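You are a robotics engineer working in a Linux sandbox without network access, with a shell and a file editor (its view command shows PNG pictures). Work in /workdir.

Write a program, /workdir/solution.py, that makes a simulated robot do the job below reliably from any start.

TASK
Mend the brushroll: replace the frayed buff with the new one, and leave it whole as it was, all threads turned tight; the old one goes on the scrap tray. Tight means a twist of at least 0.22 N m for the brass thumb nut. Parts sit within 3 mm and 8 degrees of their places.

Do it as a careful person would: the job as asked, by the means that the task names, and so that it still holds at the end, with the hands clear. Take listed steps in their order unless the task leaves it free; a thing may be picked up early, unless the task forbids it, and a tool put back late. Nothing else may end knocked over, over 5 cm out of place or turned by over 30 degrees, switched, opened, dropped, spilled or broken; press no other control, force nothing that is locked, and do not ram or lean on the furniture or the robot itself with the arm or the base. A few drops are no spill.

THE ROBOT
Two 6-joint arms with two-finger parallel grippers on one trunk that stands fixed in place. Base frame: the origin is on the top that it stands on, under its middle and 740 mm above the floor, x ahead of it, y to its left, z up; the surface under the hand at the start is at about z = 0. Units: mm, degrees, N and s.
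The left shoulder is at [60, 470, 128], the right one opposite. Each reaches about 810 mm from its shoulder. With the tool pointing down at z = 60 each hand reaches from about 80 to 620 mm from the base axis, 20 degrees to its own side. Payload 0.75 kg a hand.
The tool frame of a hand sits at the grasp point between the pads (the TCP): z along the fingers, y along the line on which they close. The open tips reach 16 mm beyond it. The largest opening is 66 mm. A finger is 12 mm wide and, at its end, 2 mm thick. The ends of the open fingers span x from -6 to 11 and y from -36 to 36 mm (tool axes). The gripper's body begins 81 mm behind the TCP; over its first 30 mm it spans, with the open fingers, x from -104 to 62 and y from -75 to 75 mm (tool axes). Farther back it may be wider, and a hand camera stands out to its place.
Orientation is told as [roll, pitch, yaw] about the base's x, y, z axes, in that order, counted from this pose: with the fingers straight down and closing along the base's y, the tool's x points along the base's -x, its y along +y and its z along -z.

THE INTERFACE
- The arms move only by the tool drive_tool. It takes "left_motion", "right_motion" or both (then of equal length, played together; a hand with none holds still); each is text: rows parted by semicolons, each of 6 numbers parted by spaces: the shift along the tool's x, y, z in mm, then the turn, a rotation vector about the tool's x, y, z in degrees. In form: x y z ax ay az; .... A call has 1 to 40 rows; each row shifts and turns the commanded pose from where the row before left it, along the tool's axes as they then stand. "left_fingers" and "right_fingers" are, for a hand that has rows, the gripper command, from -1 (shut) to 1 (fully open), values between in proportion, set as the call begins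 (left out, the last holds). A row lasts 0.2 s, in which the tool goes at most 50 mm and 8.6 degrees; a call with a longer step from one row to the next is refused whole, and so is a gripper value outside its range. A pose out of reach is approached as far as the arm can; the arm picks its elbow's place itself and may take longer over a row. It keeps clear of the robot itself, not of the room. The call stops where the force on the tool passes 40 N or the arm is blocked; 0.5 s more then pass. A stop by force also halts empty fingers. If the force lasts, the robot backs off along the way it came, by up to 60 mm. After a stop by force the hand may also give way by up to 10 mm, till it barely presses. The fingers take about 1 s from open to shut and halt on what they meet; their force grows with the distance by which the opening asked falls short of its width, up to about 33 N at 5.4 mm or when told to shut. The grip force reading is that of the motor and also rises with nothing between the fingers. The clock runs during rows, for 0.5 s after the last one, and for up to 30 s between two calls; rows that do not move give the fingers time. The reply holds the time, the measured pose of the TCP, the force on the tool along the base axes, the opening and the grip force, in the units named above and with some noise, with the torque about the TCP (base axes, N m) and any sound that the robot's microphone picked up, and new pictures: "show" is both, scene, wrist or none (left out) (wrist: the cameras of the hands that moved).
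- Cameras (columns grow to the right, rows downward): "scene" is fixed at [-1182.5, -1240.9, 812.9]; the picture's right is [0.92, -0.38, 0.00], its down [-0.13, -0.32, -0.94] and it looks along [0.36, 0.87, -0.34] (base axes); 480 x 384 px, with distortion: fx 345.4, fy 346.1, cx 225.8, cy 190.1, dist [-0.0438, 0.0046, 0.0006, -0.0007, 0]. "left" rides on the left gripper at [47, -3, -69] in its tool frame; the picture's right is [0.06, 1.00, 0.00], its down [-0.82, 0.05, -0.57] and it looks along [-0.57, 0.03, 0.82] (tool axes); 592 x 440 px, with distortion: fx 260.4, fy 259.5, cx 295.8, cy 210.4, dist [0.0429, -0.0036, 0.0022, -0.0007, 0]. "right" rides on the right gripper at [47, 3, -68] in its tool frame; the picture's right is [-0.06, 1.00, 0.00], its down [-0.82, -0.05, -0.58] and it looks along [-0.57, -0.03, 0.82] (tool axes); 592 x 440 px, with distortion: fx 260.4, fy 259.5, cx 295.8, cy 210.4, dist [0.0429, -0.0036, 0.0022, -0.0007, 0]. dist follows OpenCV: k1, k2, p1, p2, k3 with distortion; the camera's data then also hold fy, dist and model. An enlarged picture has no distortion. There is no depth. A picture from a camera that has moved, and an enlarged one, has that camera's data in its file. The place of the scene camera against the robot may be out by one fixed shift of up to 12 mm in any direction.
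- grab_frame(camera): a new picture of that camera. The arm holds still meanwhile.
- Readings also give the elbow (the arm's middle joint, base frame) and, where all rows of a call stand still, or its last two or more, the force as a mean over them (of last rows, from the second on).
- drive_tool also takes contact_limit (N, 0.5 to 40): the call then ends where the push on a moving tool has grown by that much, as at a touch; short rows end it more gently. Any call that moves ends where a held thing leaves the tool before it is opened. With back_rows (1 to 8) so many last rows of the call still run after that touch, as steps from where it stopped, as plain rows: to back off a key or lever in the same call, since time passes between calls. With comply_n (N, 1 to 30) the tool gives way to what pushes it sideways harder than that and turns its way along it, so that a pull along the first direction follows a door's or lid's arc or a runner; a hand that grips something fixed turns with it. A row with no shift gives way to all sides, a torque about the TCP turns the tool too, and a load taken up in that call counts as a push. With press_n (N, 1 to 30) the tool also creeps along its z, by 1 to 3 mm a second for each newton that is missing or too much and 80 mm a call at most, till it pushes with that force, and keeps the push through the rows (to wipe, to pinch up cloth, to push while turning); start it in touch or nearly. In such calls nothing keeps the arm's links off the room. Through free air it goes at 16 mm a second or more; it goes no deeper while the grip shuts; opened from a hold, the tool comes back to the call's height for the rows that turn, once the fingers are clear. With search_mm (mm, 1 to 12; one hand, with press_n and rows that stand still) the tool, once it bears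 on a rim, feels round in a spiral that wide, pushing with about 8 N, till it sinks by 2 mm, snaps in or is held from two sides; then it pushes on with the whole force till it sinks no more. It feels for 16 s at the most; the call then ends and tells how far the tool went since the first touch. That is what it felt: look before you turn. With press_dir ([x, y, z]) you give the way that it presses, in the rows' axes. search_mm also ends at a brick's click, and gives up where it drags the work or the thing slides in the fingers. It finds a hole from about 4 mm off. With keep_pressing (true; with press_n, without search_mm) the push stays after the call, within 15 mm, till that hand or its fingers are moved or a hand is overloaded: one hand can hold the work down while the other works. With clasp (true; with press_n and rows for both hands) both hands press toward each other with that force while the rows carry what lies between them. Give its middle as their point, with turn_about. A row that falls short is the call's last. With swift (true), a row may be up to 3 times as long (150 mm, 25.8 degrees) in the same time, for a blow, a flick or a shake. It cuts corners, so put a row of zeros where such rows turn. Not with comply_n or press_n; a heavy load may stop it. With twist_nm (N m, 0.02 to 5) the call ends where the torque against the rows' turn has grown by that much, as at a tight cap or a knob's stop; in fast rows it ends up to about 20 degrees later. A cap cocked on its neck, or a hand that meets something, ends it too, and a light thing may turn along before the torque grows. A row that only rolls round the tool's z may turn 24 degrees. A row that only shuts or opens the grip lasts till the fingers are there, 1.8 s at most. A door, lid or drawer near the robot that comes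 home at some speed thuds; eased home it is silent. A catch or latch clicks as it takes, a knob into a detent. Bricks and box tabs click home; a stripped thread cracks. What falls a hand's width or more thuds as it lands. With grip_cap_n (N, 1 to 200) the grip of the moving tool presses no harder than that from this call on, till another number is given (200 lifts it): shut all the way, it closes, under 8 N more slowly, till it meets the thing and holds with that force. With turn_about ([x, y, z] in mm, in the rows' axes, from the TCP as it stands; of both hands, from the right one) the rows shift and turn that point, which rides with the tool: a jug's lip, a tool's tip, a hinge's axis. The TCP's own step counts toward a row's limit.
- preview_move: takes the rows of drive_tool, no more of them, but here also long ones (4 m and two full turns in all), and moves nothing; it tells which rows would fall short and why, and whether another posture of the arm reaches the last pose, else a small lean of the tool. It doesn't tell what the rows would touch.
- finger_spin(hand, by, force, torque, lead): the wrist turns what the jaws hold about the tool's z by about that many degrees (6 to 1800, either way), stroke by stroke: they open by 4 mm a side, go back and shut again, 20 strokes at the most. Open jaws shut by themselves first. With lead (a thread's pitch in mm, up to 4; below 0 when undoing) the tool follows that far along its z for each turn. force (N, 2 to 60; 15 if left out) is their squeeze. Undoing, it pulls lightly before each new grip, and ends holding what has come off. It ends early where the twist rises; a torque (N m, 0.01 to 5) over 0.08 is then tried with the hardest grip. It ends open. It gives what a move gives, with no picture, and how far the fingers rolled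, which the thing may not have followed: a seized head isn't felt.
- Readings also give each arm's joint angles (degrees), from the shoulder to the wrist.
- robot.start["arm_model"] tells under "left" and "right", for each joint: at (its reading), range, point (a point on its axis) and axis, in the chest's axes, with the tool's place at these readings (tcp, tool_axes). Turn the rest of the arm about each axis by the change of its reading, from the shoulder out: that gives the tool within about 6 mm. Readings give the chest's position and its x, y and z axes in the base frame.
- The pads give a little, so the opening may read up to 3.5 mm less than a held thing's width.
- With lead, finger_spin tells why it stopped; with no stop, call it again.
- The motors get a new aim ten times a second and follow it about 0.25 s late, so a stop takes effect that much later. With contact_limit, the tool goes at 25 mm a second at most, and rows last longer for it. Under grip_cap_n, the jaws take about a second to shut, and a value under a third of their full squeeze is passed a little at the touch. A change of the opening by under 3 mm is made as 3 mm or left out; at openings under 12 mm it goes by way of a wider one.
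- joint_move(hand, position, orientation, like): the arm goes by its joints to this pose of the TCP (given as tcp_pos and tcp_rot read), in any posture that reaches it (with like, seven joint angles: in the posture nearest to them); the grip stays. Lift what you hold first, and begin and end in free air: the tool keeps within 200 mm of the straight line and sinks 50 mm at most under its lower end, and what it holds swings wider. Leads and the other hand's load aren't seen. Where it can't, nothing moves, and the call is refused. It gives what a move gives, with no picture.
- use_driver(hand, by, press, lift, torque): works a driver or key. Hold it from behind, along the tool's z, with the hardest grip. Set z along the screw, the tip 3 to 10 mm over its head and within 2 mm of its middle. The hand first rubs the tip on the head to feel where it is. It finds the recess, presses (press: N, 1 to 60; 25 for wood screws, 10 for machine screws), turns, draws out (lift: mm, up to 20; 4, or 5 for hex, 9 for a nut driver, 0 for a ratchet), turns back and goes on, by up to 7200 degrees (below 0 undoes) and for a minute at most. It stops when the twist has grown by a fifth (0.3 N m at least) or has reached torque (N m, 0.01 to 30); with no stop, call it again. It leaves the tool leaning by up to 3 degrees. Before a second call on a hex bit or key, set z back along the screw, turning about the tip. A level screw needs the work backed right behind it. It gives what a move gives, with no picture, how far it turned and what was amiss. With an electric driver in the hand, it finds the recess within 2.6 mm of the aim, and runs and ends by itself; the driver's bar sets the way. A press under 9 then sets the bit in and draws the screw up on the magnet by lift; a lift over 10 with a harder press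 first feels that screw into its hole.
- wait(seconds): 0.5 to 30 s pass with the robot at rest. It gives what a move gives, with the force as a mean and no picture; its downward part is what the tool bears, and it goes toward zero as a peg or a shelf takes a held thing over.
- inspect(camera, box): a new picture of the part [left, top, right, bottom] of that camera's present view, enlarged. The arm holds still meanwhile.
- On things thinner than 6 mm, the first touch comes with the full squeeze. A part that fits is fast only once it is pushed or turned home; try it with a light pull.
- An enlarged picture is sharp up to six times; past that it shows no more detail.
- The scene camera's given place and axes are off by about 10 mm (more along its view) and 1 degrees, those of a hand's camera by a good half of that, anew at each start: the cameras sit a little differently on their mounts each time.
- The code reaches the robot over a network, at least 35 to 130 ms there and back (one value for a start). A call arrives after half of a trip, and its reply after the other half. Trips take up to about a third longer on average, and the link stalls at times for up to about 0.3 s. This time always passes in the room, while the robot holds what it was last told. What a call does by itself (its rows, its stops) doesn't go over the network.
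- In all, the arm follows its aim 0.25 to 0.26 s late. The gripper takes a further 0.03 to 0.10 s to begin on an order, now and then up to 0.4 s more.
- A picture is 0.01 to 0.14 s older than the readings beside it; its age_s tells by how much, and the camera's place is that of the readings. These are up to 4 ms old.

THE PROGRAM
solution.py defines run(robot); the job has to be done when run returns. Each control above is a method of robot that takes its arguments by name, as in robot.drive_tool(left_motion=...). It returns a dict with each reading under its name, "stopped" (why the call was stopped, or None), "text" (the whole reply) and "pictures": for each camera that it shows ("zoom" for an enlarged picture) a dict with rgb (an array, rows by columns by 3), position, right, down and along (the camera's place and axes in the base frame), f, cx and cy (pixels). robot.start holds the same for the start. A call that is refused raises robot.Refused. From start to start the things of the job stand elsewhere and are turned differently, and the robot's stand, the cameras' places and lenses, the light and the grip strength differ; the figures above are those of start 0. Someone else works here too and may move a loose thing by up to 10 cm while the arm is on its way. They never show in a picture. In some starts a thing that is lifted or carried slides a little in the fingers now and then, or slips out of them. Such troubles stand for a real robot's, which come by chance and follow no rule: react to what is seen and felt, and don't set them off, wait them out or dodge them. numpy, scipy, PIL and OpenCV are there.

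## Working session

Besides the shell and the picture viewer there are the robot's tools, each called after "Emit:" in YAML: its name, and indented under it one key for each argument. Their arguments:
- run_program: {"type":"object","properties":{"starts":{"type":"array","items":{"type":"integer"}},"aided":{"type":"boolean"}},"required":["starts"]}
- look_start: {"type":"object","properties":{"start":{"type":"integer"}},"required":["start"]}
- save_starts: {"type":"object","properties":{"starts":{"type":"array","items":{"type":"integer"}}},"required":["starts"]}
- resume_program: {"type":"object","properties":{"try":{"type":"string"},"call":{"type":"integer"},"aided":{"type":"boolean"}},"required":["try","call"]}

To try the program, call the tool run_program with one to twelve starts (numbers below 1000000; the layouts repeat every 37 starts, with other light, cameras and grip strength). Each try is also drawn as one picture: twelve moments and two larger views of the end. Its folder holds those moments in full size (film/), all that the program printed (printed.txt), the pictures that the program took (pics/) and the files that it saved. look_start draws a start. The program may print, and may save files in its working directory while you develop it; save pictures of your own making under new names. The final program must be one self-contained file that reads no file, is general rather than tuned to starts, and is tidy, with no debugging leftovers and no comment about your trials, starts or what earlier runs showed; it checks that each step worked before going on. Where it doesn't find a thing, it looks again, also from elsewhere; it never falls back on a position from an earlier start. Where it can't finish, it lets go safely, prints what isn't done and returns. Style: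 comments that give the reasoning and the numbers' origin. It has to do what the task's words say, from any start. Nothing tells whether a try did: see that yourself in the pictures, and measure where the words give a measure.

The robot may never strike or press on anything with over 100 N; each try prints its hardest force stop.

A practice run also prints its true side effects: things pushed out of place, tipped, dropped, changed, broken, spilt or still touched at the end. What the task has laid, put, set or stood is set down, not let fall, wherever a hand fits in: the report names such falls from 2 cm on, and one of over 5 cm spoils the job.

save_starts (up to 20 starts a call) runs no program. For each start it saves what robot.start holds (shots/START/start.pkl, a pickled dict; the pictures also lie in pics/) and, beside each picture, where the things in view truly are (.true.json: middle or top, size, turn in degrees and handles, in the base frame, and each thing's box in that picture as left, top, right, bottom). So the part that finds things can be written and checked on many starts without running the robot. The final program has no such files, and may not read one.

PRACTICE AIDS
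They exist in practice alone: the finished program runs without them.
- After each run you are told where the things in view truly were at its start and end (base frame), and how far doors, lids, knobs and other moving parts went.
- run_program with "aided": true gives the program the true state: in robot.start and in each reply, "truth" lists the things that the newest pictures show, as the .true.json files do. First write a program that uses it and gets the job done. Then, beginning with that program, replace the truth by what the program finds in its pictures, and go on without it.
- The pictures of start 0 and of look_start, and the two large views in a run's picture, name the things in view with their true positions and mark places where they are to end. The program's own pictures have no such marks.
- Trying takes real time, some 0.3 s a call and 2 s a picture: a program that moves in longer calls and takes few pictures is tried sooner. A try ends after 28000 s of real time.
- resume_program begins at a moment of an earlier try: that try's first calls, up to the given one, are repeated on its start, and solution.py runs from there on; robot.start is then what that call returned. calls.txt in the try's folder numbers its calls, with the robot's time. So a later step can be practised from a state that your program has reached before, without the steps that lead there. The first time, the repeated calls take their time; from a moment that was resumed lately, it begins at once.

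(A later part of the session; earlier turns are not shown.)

```bash
cd /workdir && wc -l src/*.py && cat build.py && cat src/g_handle.py
```

```text
  181 src/a_base.py
  126 src/b_calib.py
  208 src/c_arm.py
  205 src/d_vision.py
  105 src/e_table.py
  230 src/f_look.py
  193 src/g_handle.py
  183 src/h_fetch.py
  108 src/j_job.py
 1539 total
import sys,glob,re
# build.py [final | extra.py]
src=''.join(open(f).read() for f in sorted(glob.glob('/workdir/src/*.py')))
if sys.argv[1:]==['final']:
    src=''.join(l for l in src.splitlines(True) if not l.rstrip().endswith('#D'))
else:
    src+=open("/workdir/dbg.py").read()+''.join(open(f).read() for f in sys.argv[1:])+"\nrun=guarded(run)\n"
compile(src,'solution.py','exec'); open('/workdir/solution.py','w').write(src); print(len(src.splitlines()),'lines')


# ---------------------------------------------------------------- handling the parts

BUFF_GRIPS = (51.0, 50.0, 49.0)      # openings that hold a buff (53 mm) without squashing its hole out of square
STROKE = 300.0                       # degrees of the wrist's range that are used to turn the nut
TIGHT = 0.22                         # N m, from the task


class Handler(Lookout):
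    """Grips, carries and places the round parts, always from above and across their rims."""

    held = None                          # the held part's top face, in the tool's frame

    def shut_on(self, arm, part, force):
        for opening in BUFF_GRIPS if part.seams else [0]:
            arm.shut(force, opening)
            if abs(arm.width - part.width) < 4.5 and arm.squeeze > 1.3:      # a buff slides out of a lighter grip
                return
            st(arm, 'regrip')  #D
            arm.open(58)
        self.let_go(arm)
        raise Mishap(f"the {part.name} is not between the fingers")

    def grip(self, arm, part, face):
        bite = min(part.height - 3, 13)  # the tips stay 3 mm or more above whatever the part lies on
        p = face.centre + (16 - bite) * UP
        R = down(self.best_yaw(arm, p))
        arm.travel(p + (bite + 16) * UP, R)
        arm.settle(p + (bite + 4) * UP, R, 1.3)
        if not self.on_spindle(p):
            # Someone may have moved it while the hand was on its way.
            view = arm.zoom(face.centre, 8 + part.width / 2)
            again = find_face(view, part, face.centre, face.normal, reach=3)
            lf('again', view, part, again)  #D
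            if again.share < 0.5:
                raise Mishap(f"the {part.name} has been moved")
        if arm.glide(p, R, 6) > 4:
            raise Mishap(f"the fingers met something beside the {part.name}")
        self.take_hold(arm, part, face)

    def take_hold(self, arm, part, face):
        self.shut_on(arm, part, part.grip)
        st(arm, 'gripped ' + part.name)  #D
        p, R = arm.pose()
        self.held, arm.load = face.moved(-R.T @ p, R.T), part.width / 2

    def in_hand(self, arm, part):
        """Measure how the part sits in the fingers now; it may have slid."""
        p, R = arm.pose()
        if abs(arm.width - part.width) > 6:
            raise Mishap(f"the {part.name} is not in the hand")
        guess = self.held.moved(p, R)
        view = arm.zoom(guess.centre, 8 + part.width / 2)
        if part.seams:
            # A buff is squashed to the jaws' width; stretching space across the jaws makes it round again.
            squash = R @ np.diag([1, 1 - max(55.3 - arm.width, 0) / 95, 1]) @ R.T
            view.p, view.R = p + np.linalg.solve(squash, view.p - p), squash @ view.R
        face = find_face(view, part, guess.centre, guess.normal, 10, 6, 8)
        self.held = face.moved(-R.T @ p, R.T)
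        self.held.score = face.score; self.held.yellow = face.yellow; lf('hand', view, part, self.held)  #D
        if face.share < 0.5 or tilt_of(-self.held.normal) > 20 or self.held.centre[2] > 13:
            raise Mishap(f"the {part.name} sits badly in the hand")

    def placing(self, part, bottom, yaw):
        """The tool's pose that has the held part level, with its underside's middle at a point."""
        R = down(yaw) @ swing(self.held.normal, -UP)
        return bottom + part.height * UP - R @ self.held.centre, R

    def lift(self, arm, part):
        """Draw the held part off the spindle or the table, gently enough to leave the stand where it is."""
        p, R = arm.pose()
        threaded = self.on_spindle(p)
        by = (TIP.top + 6 if threaded else 20) + part.height - (p + R @ self.held.centre)[2]
        if by > 3 and arm.glide(p + by * UP, R, 5 if threaded else 10, 6 if part is NUT else 12) > 5:
            self.let_go(arm)
            raise Mishap(f"the {part.name} does not come off")

    def let_go(self, arm):
        arm.open(60)                     # no wider, so that the fingers stay off the tray's walls
        p, R = arm.pose()
        if p[2] + 25 < arm.ceiling(p):
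            arm.glide(p + 25 * UP, R, 13, 12)
        arm.open()

    def set_down(self, arm, part, spot):
        yaw = self.best_yaw(arm, spot + 20 * UP)
        arm.travel(*self.placing(part, spot + 35 * UP, yaw))
        self.in_hand(arm, part)
        short = arm.glide(*self.placing(part, spot - 2 * UP, yaw), 10, 5)
        st(arm, 'set down %s short %.1f' % (part.name, short))  #D
        if short > 9:
            self.table.wood[self.table.distance_to(spot) < 30] = False
            raise Astray(f"something is in the way under the {part.name}")
        self.spots[part] = spot + part.height * UP
        self.let_go(arm)

    def unload(self, arm, part):
        """Empty the hand without seeing how the part sits in it, if it is there at all."""
        arm.load = 0.0
        arm.shut(10)
        if arm.width > 20:               # wider than the spindle
            spot = self.free_spot([arm])
            R = down(self.best_yaw(arm, spot + 20 * UP))
            arm.travel(at(spot, 65), R)
            arm.glide(at(spot, 18), R, 5, 6)
        self.note(part, at(arm.pose()[0], part.height))
        st(arm, 'unloaded')  #D
        self.let_go(arm)

    def put_on(self, arm, part):
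        """Slide the held part down the spindle, its square hole turned to fit the shank."""
        square = self.find_tip(arm)
        self.in_hand(arm, part)
        tip = at(self.axis, TIP.top)
        yaw = self.best_yaw(arm, tip, square - bearing(self.placing(part, tip, 0)[1] @ self.held.side) + np.arange(0, 360, 90))
        arm.go(*self.placing(part, tip + 18 * UP, yaw))
        arm.settle(*self.placing(part, tip + 4 * UP, yaw), 0.9)
        for _ in range(3):
            short = arm.glide(*self.placing(part, at(tip, part.seat), yaw))
            st(arm, 'put on %s short %.1f' % (part.name, short))  #D
            if short < 4:
                self.spots.pop(part, None)
                return self.let_go(arm)
            for turn in (6, -12, 6):     # it has caught on the shank's corners: wriggle it
                arm.roll(turn, 3)
        raise Mishap(f"the {part.name} does not go down the spindle")

    def wind_up(self, arm, to):
        """Roll the wrist to this angle of its range."""
        arm.roll(to - arm.side * arm.aim[5], 23)

    def unscrew(self, arm, face):
        """Turn the nut up its stud till it only rests there, 7 mm above its seat; the pitch is 1 mm."""
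        self.grip(arm, NUT, face)
        arm.shut(HARDEST)
        self.wind_up(arm, STROKE / 2)
        for _ in range(int(np.clip(np.ceil((NUT.top + 9 - face.centre[2]) * 360 / STROKE), 2, 8))):
            arm.open(46)
            self.wind_up(arm, -STROKE / 2)
            self.shut_on(arm, NUT, NUT.grip)
            arm.roll(STROKE)
            st(arm, 'stroke')  #D
        self.let_go(arm)

    def screw_on(self, arm):
        """Set the nut on its stud and run it down till it bears on the flange."""
        self.find_tip(arm)
        self.in_hand(arm, NUT)
        tip = at(self.axis, TIP.top)
        yaw = self.best_yaw(arm, tip)
        arm.go(*self.placing(NUT, tip + 18 * UP, yaw))
        arm.settle(*self.placing(NUT, tip + 2 * UP, yaw), 0.5)
        short = arm.glide(*self.placing(NUT, at(tip, NUT.seat + 5), yaw), 3, 5)
        st(arm, 'nut on, short %.1f' % short)  #D
        if short > 6:
            raise Mishap("the thumb nut does not go on the stud")
        self.spots.pop(NUT, None)
        self.wind_up(arm, -STROKE / 2)
        arm.relax()
        arm.open(46)
        arm.glide(at(self.axis, NUT.top + 5), arm.pose()[1])
        drag = []
        for _ in range(12):
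            self.wind_up(arm, STROKE / 2)
            self.shut_on(arm, NUT, 20)
            if arm.roll(-STROKE, 10, twist_nm=0.15):
                break
            st(arm, 'run down')  #D
            drag.append(arm.torque[2])
            arm.open(46)
        self.tighten(arm, np.median(drag) if drag else 0.1)

    def tighten(self, arm, drag):
        """Short turns with the hardest grip, till the twist beyond the wrist's own drag has three times been ample."""
        twists = []
        while len(twists) < 14 and sum(twist > 1.5 * TIGHT for twist in twists) < 3:
            if arm.side * arm.aim[5] < -STROKE / 2:
                arm.open(46)
                self.wind_up(arm, 0)
            p, R = arm.pose()
            if flat(p - self.axis) > 1.8:            # off centre, the hard grip would drag the stand along
                arm.open(46)
                arm.settle(at(self.axis, NUT.top + 5), down(yaw_of(R)), 1.0)
            self.shut_on(arm, NUT, HARDEST)
            arm.roll(-6, 6)
            twists.append(arm.torque[2] - drag)
            st(arm, 'burst')  #D
            arm.open(40)
        log('twists', np.array(twists), drag)  #D
        self.let_go(arm)
        if max(twists) < 1.15 * TIGHT:
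            raise Mishap("the thumb nut does not get tight")
```

```bash
cd /workdir && cat src/a_base.py src/j_job.py
```

```text
from contextlib import suppress

import cv2
import numpy as np
from scipy.ndimage import minimum_filter1d
from scipy.optimize import least_squares, minimize
from scipy.spatial.transform import Rotation

UP = np.array([0.0, 0.0, 1.0])
TOOL_DOWN = np.diag([-1.0, 1.0, -1.0])
MOVING = [0, 1, 3, 4, 5, 6]          # the third of the seven listed joints is fixed


class Trouble(Exception):
    """A step that could not be done."""


class Mishap(Trouble):
    """A step that failed but may be tried again after a fresh look."""


class Astray(Mishap):
    """A mishap that shows the map of the table to be out of date."""


def rot(vec):
    """Rotation matrix of a rotation vector in degrees."""
    return cv2.Rodrigues(np.radians(np.asarray(vec, float)))[0]


def rotvec(R):
    return Rotation.from_matrix(R).as_rotvec(degrees=True)


def from_rpy(rpy):
    return Rotation.from_euler("xyz", rpy, degrees=True).as_matrix() @ TOOL_DOWN


def to_rpy(R):
    return Rotation.from_matrix(R @ TOOL_DOWN).as_euler("xyz", degrees=True)


def down(yaw, lean=0.0, roll=0.0):
    """Fingers down at this yaw; with lean > 0 they point ahead, away from the camera's side."""
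    return rot([0, 0, yaw]) @ rot([0, -lean, 0]) @ rot([roll, 0, 0]) @ TOOL_DOWN


def yaw_of(R):
    return np.degrees(np.arctan2(-R[0, 1], R[1, 1]))


def heading(deg):
    return np.array([np.cos(np.radians(deg)), np.sin(np.radians(deg)), 0.0])


def bearing(v):
    return np.degrees(np.arctan2(v[1], v[0]))


def wrap(deg, period=360.0):
    return (deg + period / 2) % period - period / 2


def at(p, z):
    return np.array([p[0], p[1], z], float)


def flat(v):
    return float(np.hypot(v[0], v[1]))


def unit(v):
    return v / np.linalg.norm(v)


def tilt_of(v):
    return np.degrees(np.arctan2(flat(v), v[2]))


def swing(a, b):
    """The smallest rotation that takes the unit vector a to b."""
    axis = np.cross(a, b)
    return rot(axis / max(np.linalg.norm(axis), 1e-9) * np.degrees(np.arctan2(np.linalg.norm(axis), a @ b)))


def nearest_rotation(M):
    u, _, vt = np.linalg.svd(M)
    return u @ vt


class Chain:
    """Forward and inverse kinematics of one arm, from the model that the robot gives."""

    def __init__(self, model, chest):
        self.zero = np.array(model["at"])[MOVING]
        self.axes = np.array([unit(np.array(model["axis"][j])) for j in MOVING])
        self.points = np.array(model["point"])[MOVING] + chest
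        self.limits = np.array(model["range"])[MOVING]
        self.tcp = np.array(model["tcp"]) + chest
        self.tool = nearest_rotation(np.array(model["tool_axes"]).T)

    def pose(self, q, with_jacobian=False):
        R, t, axes, points = np.eye(3), np.zeros(3), [], []
        for axis, point, angle in zip(self.axes, self.points, q - self.zero):
            axes.append(R @ axis)
            points.append(R @ point + t)
            turn = rot(axis * angle)
            t, R = t + R @ (point - turn @ point), R @ turn
        p = R @ self.tcp + t
        if not with_jacobian:
            return p, R @ self.tool
        axes = np.array(axes)
        return p, R @ self.tool, np.vstack([np.radians(np.cross(axes, p - np.array(points))).T, axes.T])

    def angles(self, p, R, q):
        """Joint angles near q for the pose, and whether they reach it within their ranges."""
        q = np.array(q, float)
        for _ in range(40):
            p0, R0, J = self.pose(q, True)
            miss = np.r_[p - p0, rotvec(R @ R0.T)]
            if abs(miss).max() < 1e-3:
                return q, bool(((q > self.limits[:, 0]) & (q < self.limits[:, 1])).all())
            step = np.linalg.solve(J.T @ J + 1e-4 * np.eye(6), J.T @ miss)
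            q += step * min(1.0, 20 / abs(step).max())
        return q, False


class View:
    """A hand camera's picture; its place follows the arm's calibration."""

    def __init__(self, arm, picture):
        self.arm, self.rgb = arm, picture["rgb"]
        self.f = np.array([picture["f"], picture.get("fy") or picture["f"]])
        self.centre = np.array([picture["cx"], picture["cy"]])
        self.dist = np.zeros(5) if picture.get("dist") is None else np.array(picture["dist"], float)
        R = nearest_rotation(np.c_[picture["right"], picture["down"], picture["along"]]) @ arm.mount[1].T
        self.q = arm.chain.angles(picture["position"] - R @ arm.mount[0], R, arm.q)[0]
        self.width, self.load = arm.width, arm.load
        self.p, self.R = arm.camera_pose(self.q, arm.errors)

    def tool(self):
        return self.arm.pose(self.q)

    def project(self, points):
        """Pixels of points in the base frame; those far outside the view land at -99."""
        local = (np.asarray(points, float) - self.p) @ self.R
        depth = np.maximum(local[..., 2], 1e-3)
        x, y = local[..., 0] / depth, local[..., 1] / depth
        r2 = x * x + y * y
        k1, k2, p1, p2, _ = self.dist
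        radial = 1 + k1 * r2 + k2 * r2 * r2
        uv = np.stack([x * radial + 2 * p1 * x * y + p2 * (r2 + 2 * x * x),
                       y * radial + p1 * (r2 + 2 * y * y) + 2 * p2 * x * y], -1) * self.f + self.centre
        return np.where((r2 < 3)[..., None], uv, -99.0)

    def rays(self, uv):
        K = np.array([[self.f[0], 0, self.centre[0]], [0, self.f[1], self.centre[1]], [0, 0, 1]])
        xy = cv2.undistortPoints(np.asarray(uv, float).reshape(-1, 1, 2), K, self.dist).reshape(-1, 2)
        return np.c_[xy, np.ones(len(xy))] @ self.R.T

    def on_level(self, uv, z):
        d = self.rays(uv)
        return self.p + d * (z - self.p[2]) / d[:, 2:]

    def inside(self, uv, margin=2):
        h, w = self.rgb.shape[:2]
        return (uv[..., 0] > margin) & (uv[..., 0] < w - 1 - margin) & (uv[..., 1] > margin) & (uv[..., 1] < h - 1 - margin)

    def past_fingers(self, points):
        """Which points no finger hides: those short of the tips (tool x 11, z 16), and those between the jaws."""
        p, R = self.tool()
        eye, sight = (self.p - p) @ R, (points - self.p) @ R
        short = sight[..., 0] * (18 - eye[2]) > sight[..., 2] * (max(11, self.load) + 2 - eye[0])
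        between = abs(eye[1] + sight[..., 1] * (eye[0] + 18) / np.maximum(-sight[..., 0], 1e-6)) < self.width / 2 - 2
        return short if self.load else short | between

    def sample(self, points, image=None):
        """Colours at a 2-D array of points, and where these are in the picture."""
        uv = self.project(points).astype(np.float32)
        colours = cv2.remap(self.rgb if image is None else image, uv[..., 0], uv[..., 1], cv2.INTER_LINEAR)
        return colours, self.inside(uv)


# ---------------------------------------------------------------- the job

READY, ASIDE, TRAY, SPINDLE = "ready", "aside", "on the scrap tray", "on the spindle"
STEPS = [(NEW, READY), (NUT, ASIDE), (FLANGE, ASIDE), (RING, ASIDE), (OLD, TRAY),
         (NEW, SPINDLE), (RING, SPINDLE), (FLANGE, SPINDLE), (NUT, SPINDLE)]


class Job(Fetcher):
    """Moves part after part, and starts a move over from what it sees whenever something goes amiss."""

    def target(self, goal):
        return self.tray if goal == TRAY else self.axis

    def holder(self, part):
        """The arm that still has a good hold of the part, if any."""
        for arm in self.arms:
            if arm.load:
                try:
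                    self.in_hand(arm, part)
                    return arm
                except Mishap:
                    self.unload(arm, part)
        return None

    def pick_up(self, part, goal):
        arm, face = self.lay_flat(part, self.target(goal))
        if part is NUT and self.on_spindle(face.centre):
            self.unscrew(arm, face)
            arm, face = self.locate(part)
        self.grip(arm, part, face)
        return arm

    def deliver(self, arm, part, goal):
        """Take the held part to its goal, or toward it. Returns whether it is seen to be there."""
        if goal == ASIDE or self.headroom(arm, self.target(goal)) < 0:
            self.set_down(arm, part, self.free_spot([arm] if goal == ASIDE else self.arms))
            return goal == ASIDE
        if goal == TRAY:
            self.set_down(arm, part, at(self.tray, TRAY_FLOOR))
            face = self.locate(part)[1]
            tray = Table(self.look_round(self.engage(arm), self.tray)).tray()
            log('tray now', tray)  #D
            if tray is None or flat(face.centre - tray) > TRAY_SIZE / 2 - 20:
                raise Astray(f"the {part.name} has missed the tray")
            return True
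        if part is NUT:
            self.screw_on(arm)
        else:
            self.put_on(arm, part)
        face = self.locate(part)[1]
        return self.on_spindle(face.centre) and face.centre[2] < part.top + 3 and tilt_of(face.normal) < 6

    def move(self, part, goal):
        for _ in range(12):
            try:
                if goal == READY:
                    self.empty_hands(part)
                    self.lay_flat(part)
                    return
                arm = self.holder(part) or self.pick_up(part, goal)
                self.lift(arm, part)
                if self.deliver(arm, part, goal):
                    return
            except Mishap as mishap:
                log('MISHAP', mishap)  #D
                print(f"{mishap}.")  #D
                if isinstance(mishap, Astray):
                    self.empty_hands(part)
                    self.get_bearings()
        raise Trouble(f"the {part.name} could not be put {goal}")

    def empty_hands(self, part):
        for arm in self.arms:
            if arm.load:
                self.unload(arm, part)

    def withdraw(self, part):
        """Leave nothing in the fingers and the hands clear, as far as that still can be done."""
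        with suppress(Trouble):
            self.empty_hands(part)
        for arm in self.arms:
            with suppress(Trouble):
                arm.open()
                self.park(arm)

    def work(self):
        steps = list(STEPS)
        try:
            self.get_bearings()
            self.ready_new_buff()
            while steps:
                self.move(*steps[0])
                steps.pop(0)
                if len(steps) == 4 and EXTRA: self.survey(SURVEY)  #D
        except Trouble as trouble:
            log('TROUBLE', trouble)  #D
            print(f"Stopped: {trouble}. Not done: " + ", ".join(f"{part.name} {goal}" for part, goal in steps) + ".")
        else:
            log('DONE')  #D
            print("The brushroll has its new buff, the nut is tight, and the frayed buff is on the scrap tray.")
        self.withdraw(steps[0][0] if steps else None)


def run(robot):
    robot = Spy(robot)  #D
    Job(robot).work()
```

```bash
cd /workdir && cat src/b_calib.py src/c_arm.py
```

```text
# ---------------------------------------------------------------- the table, and calibration on its grain

MAP_ORIGIN = np.array([0.0, -520.0])
MAP_SHAPE = (480, 1040)              # 1 mm cells: the top between the robot and the leaflets


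def map_points(z=0.0):
    x, y = np.meshgrid(np.arange(MAP_SHAPE[0]) + MAP_ORIGIN[0], np.arange(MAP_SHAPE[1]) + MAP_ORIGIN[1], indexing="ij")
    return np.stack([x, y, np.full_like(x, z)], -1)


def disc(radius):
    return cv2.getStructuringElement(cv2.MORPH_ELLIPSE, (2 * radius + 1, 2 * radius + 1))


def tint(rgb):
    """Log ratios red/green and green/blue: nearly free of the light's strength."""
    g = np.log(rgb.astype(np.float32) + 6)
    return np.stack([g[..., 0] - g[..., 1], g[..., 1] - g[..., 2]], -1)


def bare_wood(top, seen):
    """Cells of a top view that have the table's colour, which is the commonest warm one in it."""
    soft = cv2.GaussianBlur(top, (0, 0), 1.5)
    t, light = tint(soft), soft.max(-1)
    warm = seen & (light > 45) & (t[..., 0] > 0.06) & (t[..., 0] < 0.6) & (t[..., 1] > 0.08) & (t[..., 1] < 0.9)
    if warm.sum() < 500:
        return warm
    usual = np.median(t[warm], 0)
    near = warm & (abs(t[..., 0] - usual[0]) < 0.16) & (abs(t[..., 1] - usual[1]) < 0.25)
    return near & (light > 0.35 * np.median(light[warm]))


def grain(view):
    """The wood's fine pattern as seen from above, and where whole patches of it are in view."""
    points = map_points()
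    top, seen = view.sample(points)
    seen &= np.linalg.norm(points - view.p, axis=-1) < 1.55 * view.p[2]
    level = np.log(top.astype(np.float32).mean(-1) + 5)
    pattern = cv2.GaussianBlur(level, (0, 0), 1.1) - cv2.GaussianBlur(level, (0, 0), 4.5)
    wood = cv2.morphologyEx(bare_wood(top, seen).astype(np.uint8), cv2.MORPH_CLOSE, disc(2))
    return pattern, cv2.erode(wood, np.ones((41, 41), np.uint8), borderValue=0)


def match_grain(a, b, reach, most=120):
    """Table points that look alike in two top views, up to reach mm apart."""
    half, edge = 16, 16 + reach
    both = (a[1] & b[1])[edge:-edge - 1:12, edge:-edge - 1:12]
    cells = np.argwhere(both) * 12 + edge
    pairs = []
    for x, y in cells[::max(1, len(cells) // most)]:
        score = cv2.matchTemplate(b[0][x - edge:x + edge + 1, y - edge:y + edge + 1],
                                  a[0][x - half:x + half + 1, y - half:y + half + 1], cv2.TM_CCOEFF_NORMED)
        u, v = np.unravel_index(score.argmax(), score.shape)
        if score[u, v] > 0.6 and min(u, v) > 0 and max(u, v) < 2 * reach:
            pairs.append([x, y, x + u - reach + peak(*score[u - 1:u + 2, v]), y + v - reach + peak(*score[u, v - 1:v + 2])])
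    return np.array(pairs).reshape(-1, 2, 2) + MAP_ORIGIN


def peak(left, middle, right):
    """Offset of the top of the parabola through three samples."""
    return 0.5 * (left - right) / np.minimum(left - 2 * middle + right, -1e-9)


# Expected size of an arm's errors: six joint zeros (degrees), then the camera's seat (mm, degrees).
ERROR_SPREAD = np.array([0.8, 0.6, 0.6, 3, 3, 3, 4, 4, 4, 0.7, 0.7, 0.7])
READING_SPREAD = np.array([0.2, 0.2, 0.2, 0.04, 0.04, 0.04])


def calibrate(arms, views, reaches):
    """Fit the arms' errors so that all views agree on where the table's grain lies.

    Each view may also depart a little from its arm's model, as readings do.
    Returns the median disagreement in mm, and the number of points on which the two arms agree."""
    first = 12 * len(arms)
    spread = np.r_[np.tile(ERROR_SPREAD, len(arms)), np.tile(READING_SPREAD, len(views))]
    x = np.r_[np.concatenate([arm.errors for arm in arms]), np.zeros(6 * len(views))]

    def camera(k):
        """Pose of view k and its derivative by all unknowns."""
        view, i, j = views[k], 12 * arms.index(views[k].arm), first + 6 * k
        p, R = view.arm.camera_pose(view.q, x[i:i + 12])
        D = np.zeros((6, len(x)))
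        for n, step in enumerate(np.eye(12) * 0.01):
            p1, R1 = view.arm.camera_pose(view.q, x[i:i + 12] + step)
            D[:, i + n] = np.r_[p1 - p, rotvec(R1 @ R.T)] / 0.01
        D[:, j:j + 6] = np.eye(6)
        return p + x[j:j + 3], rot(x[j + 3:j + 6]) @ R, D

    def ground(cam, rays):
        p, R, _ = cam
        arm_of = rays @ R.T
        arm_of *= -p[2] / arm_of[:, 2:]
        slide = np.eye(3)[None, :2] - (arm_of[:, :2] / arm_of[:, 2:])[:, :, None] * UP
        return (p + arm_of)[:, :2], np.concatenate([slide, np.radians(np.cross(arm_of[:, None], slide))], 2).reshape(-1, 6)

    for reach in reaches:
        tops = [grain(view) for view in views]
        links = []
        for i in range(len(views)):
            for j in range(i):
                pairs = match_grain(tops[i], tops[j], reach)
                if len(pairs) >= 6:
                    rays = [(np.c_[pairs[:, n], np.zeros(len(pairs))] - views[k].p) @ views[k].R for n, k in enumerate((i, j))]
                    links.append((i, j, *rays))
        if not links:
            return np.inf, 0
        for scale in np.geomspace(reach / 4, 0.3, 10):
            cams = [camera(k) for k in range(len(views))]
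            H, g, misses = np.diag(spread ** -2.0), x / spread ** 2, []
            for i, j, rays_i, rays_j in links:
                (a, Ja), (b, Jb) = ground(cams[i], rays_i), ground(cams[j], rays_j)
                misses.append(np.linalg.norm(a - b, axis=1))
                weight = np.repeat(1 / (1 + (misses[-1] / scale) ** 2) ** 2, 2) / 0.4 ** 2
                J, D = np.c_[Ja, -Jb], np.r_[cams[i][2], cams[j][2]]
                H += D.T @ (J.T * weight @ J) @ D
                g += D.T @ (J.T * weight @ (a - b).ravel())
            x -= np.linalg.solve(H, g)
        for k, view in enumerate(views):
            view.p, view.R, _ = camera(k)
    for n, arm in enumerate(arms):
        arm.errors = x[12 * n:12 * n + 12].copy()
    shared = sum(int((m < 0.6).sum()) for (i, j, *_), m in zip(links, misses) if views[i].arm is not views[j].arm)
    return float(np.median(np.concatenate(misses))), shared


# ---------------------------------------------------------------- one arm

STRETCH = 594.0                      # shoulder to wrist with the elbow still a little bent (links of 306 and 300 mm)
HAND = 200.0                         # wrist to TCP
OPEN = 66.0
HARDEST = 200.0                      # a cap on the grip that never takes effect
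CRUISE = 182.0                       # TCP height at which a held part passes 25 mm over the spindle
SLACK = np.array([0.3, 0.6, 0.45, 0.6, 0.5, 0.45])   # degrees by which friction typically holds each joint back


class Arm:
    """One arm, moved and read in true (calibrated) poses."""

    def __init__(self, robot, name):
        self.robot, self.name = robot, name
        self.side = 1 if name == "left" else -1
        self.chain = Chain(robot.start["arm_model"][name], np.array(robot.start["chest position"]))
        self.shoulder = self.chain.points[1]
        self.errors = np.zeros(12)
        self.read(robot.start)
        self.aim = self.q.copy()         # the commanded joint angles; rows count from them
        self.lags = np.array([-SLACK, SLACK])   # command less reading after a move down, and up, each joint's scale
        self.load = 0.0                  # radius of what the hand holds
        picture = robot.start["pictures"][name]
        p, R = self.chain.pose(self.q)
        self.mount = (R.T @ (picture["position"] - p),
                      R.T @ nearest_rotation(np.c_[picture["right"], picture["down"], picture["along"]]))
        self.lens = View(self, picture)

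    def read(self, reply):
        get = lambda key: np.array(reply[f"{self.name}_{key}"])
        self.q = self.chain.angles(get("tcp_pos"), from_rpy(get("tcp_rot")), get("joint angles")[MOVING])[0]
        self.force, self.torque = get("wrist_force"), get("torque")
        self.width, self.squeeze = float(get("width")), float(get("gripper_force"))
        self.reply = reply  #D
        return reply

    def camera_pose(self, q, errors):
        p, R = self.chain.pose(q + errors[:6])
        return p + R @ (self.mount[0] + errors[6:9]), R @ rot(errors[9:]) @ self.mount[1]

    def pose(self, q=None):
        return self.chain.pose((self.q if q is None else q) + self.errors[:6])

    def facing(self, p):
        """The yaw at which the wrist is untwisted over p."""
        return bearing(p - self.shoulder)

    def ceiling(self, p):
        """The greatest height that the TCP reaches over p with the fingers down."""
        return np.sqrt(np.maximum(STRETCH ** 2 - ((p - self.shoulder)[..., :2] ** 2).sum(-1), 0)) + self.shoulder[2] - HAND

    def in_reach(self, p):
        """The point itself or, if it is too far out or in, the nearest one at its height that the TCP reaches."""
        span = np.sqrt(STRETCH ** 2 - (p[2] + HAND - self.shoulder[2]) ** 2)
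        return at(self.shoulder + heading(self.facing(p)) * np.clip(flat(p - self.shoulder), 170, span), p[2])

    def joints_for(self, p, R):
        near = self.aim + self.errors[:6]
        near[5] += self.side * (self.twist(p, R) - self.twist(*self.pose(self.aim)))
        return self.chain.angles(np.asarray(p, float), R, near)[0] - self.errors[:6]

    def twist(self, p, R):
        return wrap(yaw_of(R) - self.facing(p))

    def rows(self, start, end):
        """Rows from one posture to another, each with the posture at its end; halved till the robot allows them."""
        (p0, R0), (p, R) = self.chain.pose(start), self.chain.pose(end)
        row = np.r_[R0.T @ (p - p0), rotvec(R0.T @ R)]
        if np.linalg.norm(row[:3]) < 49 and np.linalg.norm(row[3:]) < (8.5 if abs(row[:5]).max() > 0.05 else 23.9):
            return [(" ".join(f"{v:.4f}" for v in row), end)]
        return self.rows(start, (start + end) / 2) + self.rows((start + end) / 2, end)

    def play(self, joints, opening=None, **options):
        """Drive through these postures. Returns why the robot stopped short, or None."""
        if opening is not None:
            options[f"{self.name}_fingers"] = float(np.clip(2 * opening / OPEN - 1, -1, 1))
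        rows = [row for start, end in zip([self.aim] + joints, joints) for row in self.rows(start, end)]
        for first in range(0, len(rows), 40):
            texts, ends = zip(*rows[first:first + 40])
            try:
                stopped = self.read(self.robot.drive_tool(**{f"{self.name}_motion": "; ".join(texts)}, **options))["stopped"]
            except self.robot.Refused as refusal:
                raise Mishap(f"a move was refused ({refusal})") from None
            if not stopped and abs(ends[-1] - self.q).max() > 12:
                stopped = "it fell far short"
            self.aim = np.array(self.q if stopped else ends[-1])
            if stopped:
                st(self, 'STOPPED')  #D
                if self.load and "left the tool" in stopped:
                    raise Mishap("the hand felt its load go")
                return stopped
        return None

    def line(self, p, R, step, start):
        """Joint angles along the straight way to a pose; the wrist turns the way that its range allows."""
        p0, R0 = self.pose(start)
        p, twist = np.asarray(p, float), (self.twist(p0, R0), self.twist(p, R))
        lean = [rotvec(down(yaw_of(M)).T @ M) for M in (R0, R)]
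        turn = abs(twist[1] - twist[0]) + abs(wrap(self.facing(p) - self.facing(p0))) + np.linalg.norm(lean[1] - lean[0])
        n = int(max(1, np.ceil(np.linalg.norm(p - p0) / step), np.ceil(turn / 8)))
        joints, q = [], start + self.errors[:6]
        for share in np.arange(1, n + 1) / n:
            point = p0 + share * (p - p0)
            axes = down(self.facing(point) + np.interp(share, (0, 1), twist)) @ rot(lean[0] + share * (lean[1] - lean[0]))
            q, reached = self.chain.angles(point, axes, q)
            if not reached:
                raise Mishap(f"{point.round()} is out of the {self.name} arm's reach")
            joints.append(q - self.errors[:6])
        return joints

    def follow(self, joints):
        """Drive through free air, where any stop is a mishap."""
        if self.play(joints):
            raise Mishap(f"the {self.name} arm was stopped on its way")

    def go(self, p, R, step=35.0):
        joints = self.line(p, R, step, self.aim)
        self.follow(joints + joints[-1:])

    def travel(self, p, R, height=CRUISE):
        """Up, across above everything, and down. Far out, where the arm can't be that high, it slopes."""
        start, R0 = self.pose(self.aim)
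        corners = [(start, R0), (p, R)] if flat(p - start) > 15 or abs(wrap(yaw_of(R) - yaw_of(R0))) > 10 else []
        joints = [self.aim]
        for (end, axes), order in zip(corners, (1, -1)):
            top = max(height, end[2])
            for point in [at(end, max(end[2], min(top, self.ceiling(end)))), self.in_reach(at(end, top))][::order]:
                joints += self.line(point, axes, 35, joints[-1])
        joints += self.line(p, R, 25, joints[-1])
        self.follow(joints[1:] + joints[-1:])
        # Rows are relative, so the reckoning of the command can drift; in free air no joint lags by over a degree.
        self.aim = self.q + np.clip(self.aim - self.q, -1, 1)

    def settle(self, p, R, within):
        """Come to rest at a pose.

        The joints stick and slip by about half a degree, so small corrections fail. The last 12 mm
        are driven again and again instead, each joint's command leading by the lag that it has shown."""
        self.go(p + 12 * UP, R)
        goal = self.joints_for(p, R)
        way = np.where(goal - self.aim > 0.05, 1, -1)
        run_up = way * np.maximum(abs(goal - self.aim), 1.5 * SLACK)
        onward, backward = ((way + 1) // 2, range(6)), ((1 - way) // 2, range(6))
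        for attempt in range(12):
            self.follow([goal - run_up + self.lags[backward]] * 2)
            if attempt:
                self.lags[backward] += np.clip(goal - run_up - self.q, -1, 1) / min(attempt, 2)
            self.follow([goal - share * run_up + self.lags[onward] for share in (1, 0.7, 0.45, 0.25, 0.1, 0)])
            self.lags[onward] += np.clip(goal - self.q, -1, 1) / min(attempt + 1, 3)
            miss = self.pose()[0] - p
            if miss[2] > 6 and self.force[2] > 12:
                self.lags = np.array([-SLACK, SLACK])
                raise Mishap(f"the {self.name} hand has come down on something")
            if flat(miss) < within * (1 + 0.08 * attempt) and abs(miss[2]) < 2.5:
                break
        log('  settled', attempt, miss, to_rpy(self.pose()[1]), self.lags.ravel())  #D

    def glide(self, p, R, step=5.0, push=8.0):
        """Move straight and without leaning, in steps that are corrected from the readings.

        It gives up once it has fallen behind under a force of push N. Returns the mm that it fell short."""
        way = unit(p - self.pose()[0])
        joints = self.line(p, R, step, self.q)
        change = joints[-1] - self.q
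        lead = np.where(abs(change) > 0.4, np.where(change > 0, self.lags[1], self.lags[0]), self.lags.mean(0))
        for q in joints + joints[-1:] * 3:
            stopped = self.play([(self.aim + q + lead) / 2, q + lead])
            behind = (self.pose(q)[0] - self.pose()[0]) @ way
            st(self, '   glide')  #D
            if stopped or (behind > 2 and -self.force @ way > push) or (q is joints[-1] and behind < 1.5):
                break
            lead += 0.5 * np.clip(np.where(abs(q - self.q) > 0.5 * SLACK, q - self.q, 0), -1, 1)
        return (p - self.pose()[0]) @ way

    def roll(self, degrees, rate=20.0, **options):
        """Turn the hand about its axis, anticlockwise from above, at rate degrees a row."""
        n = int(np.ceil(abs(degrees) / rate))
        return self.play([self.aim + np.eye(6)[5] * self.side * degrees * k / n for k in range(1, n + 1)], **options)

    def relax(self):
        """Stop pressing: command the posture that the arm is in."""
        self.play([self.q + self.lags.mean(0)])

    def shut(self, force, width=0.0):
        self.play([self.aim] * (4 if width else 1), width, grip_cap_n=force)

    def open(self, width=OPEN):
        self.play([self.aim], width)
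        self.load = 0.0

    def look(self):
        return seen_by(View(self, self.robot.grab_frame(camera=self.name)["pictures"][self.name]))  #D
        return View(self, self.robot.grab_frame(camera=self.name)["pictures"][self.name])

    def zoom(self, point, size):
        """An enlarged picture of what lies within size mm of a point."""
        lens = self.lens
        lens.p, lens.R = self.camera_pose(self.q, self.errors)
        u, v = lens.project(point)
        half = max(size * lens.f[0] / max((point - lens.p) @ lens.R[:, 2], 40), 40)
        h, w = lens.rgb.shape[:2]
        box = [int(np.clip(u - half, 0, w - 60)), int(np.clip(v - half, 0, h - 60)),
               int(np.clip(u + half, 60, w)), int(np.clip(v + half, 60, h))]
        return seen_by(View(self, self.robot.inspect(camera=self.name, box=box)["pictures"]["zoom"]))  #D
        return View(self, self.robot.inspect(camera=self.name, box=box)["pictures"]["zoom"])
```

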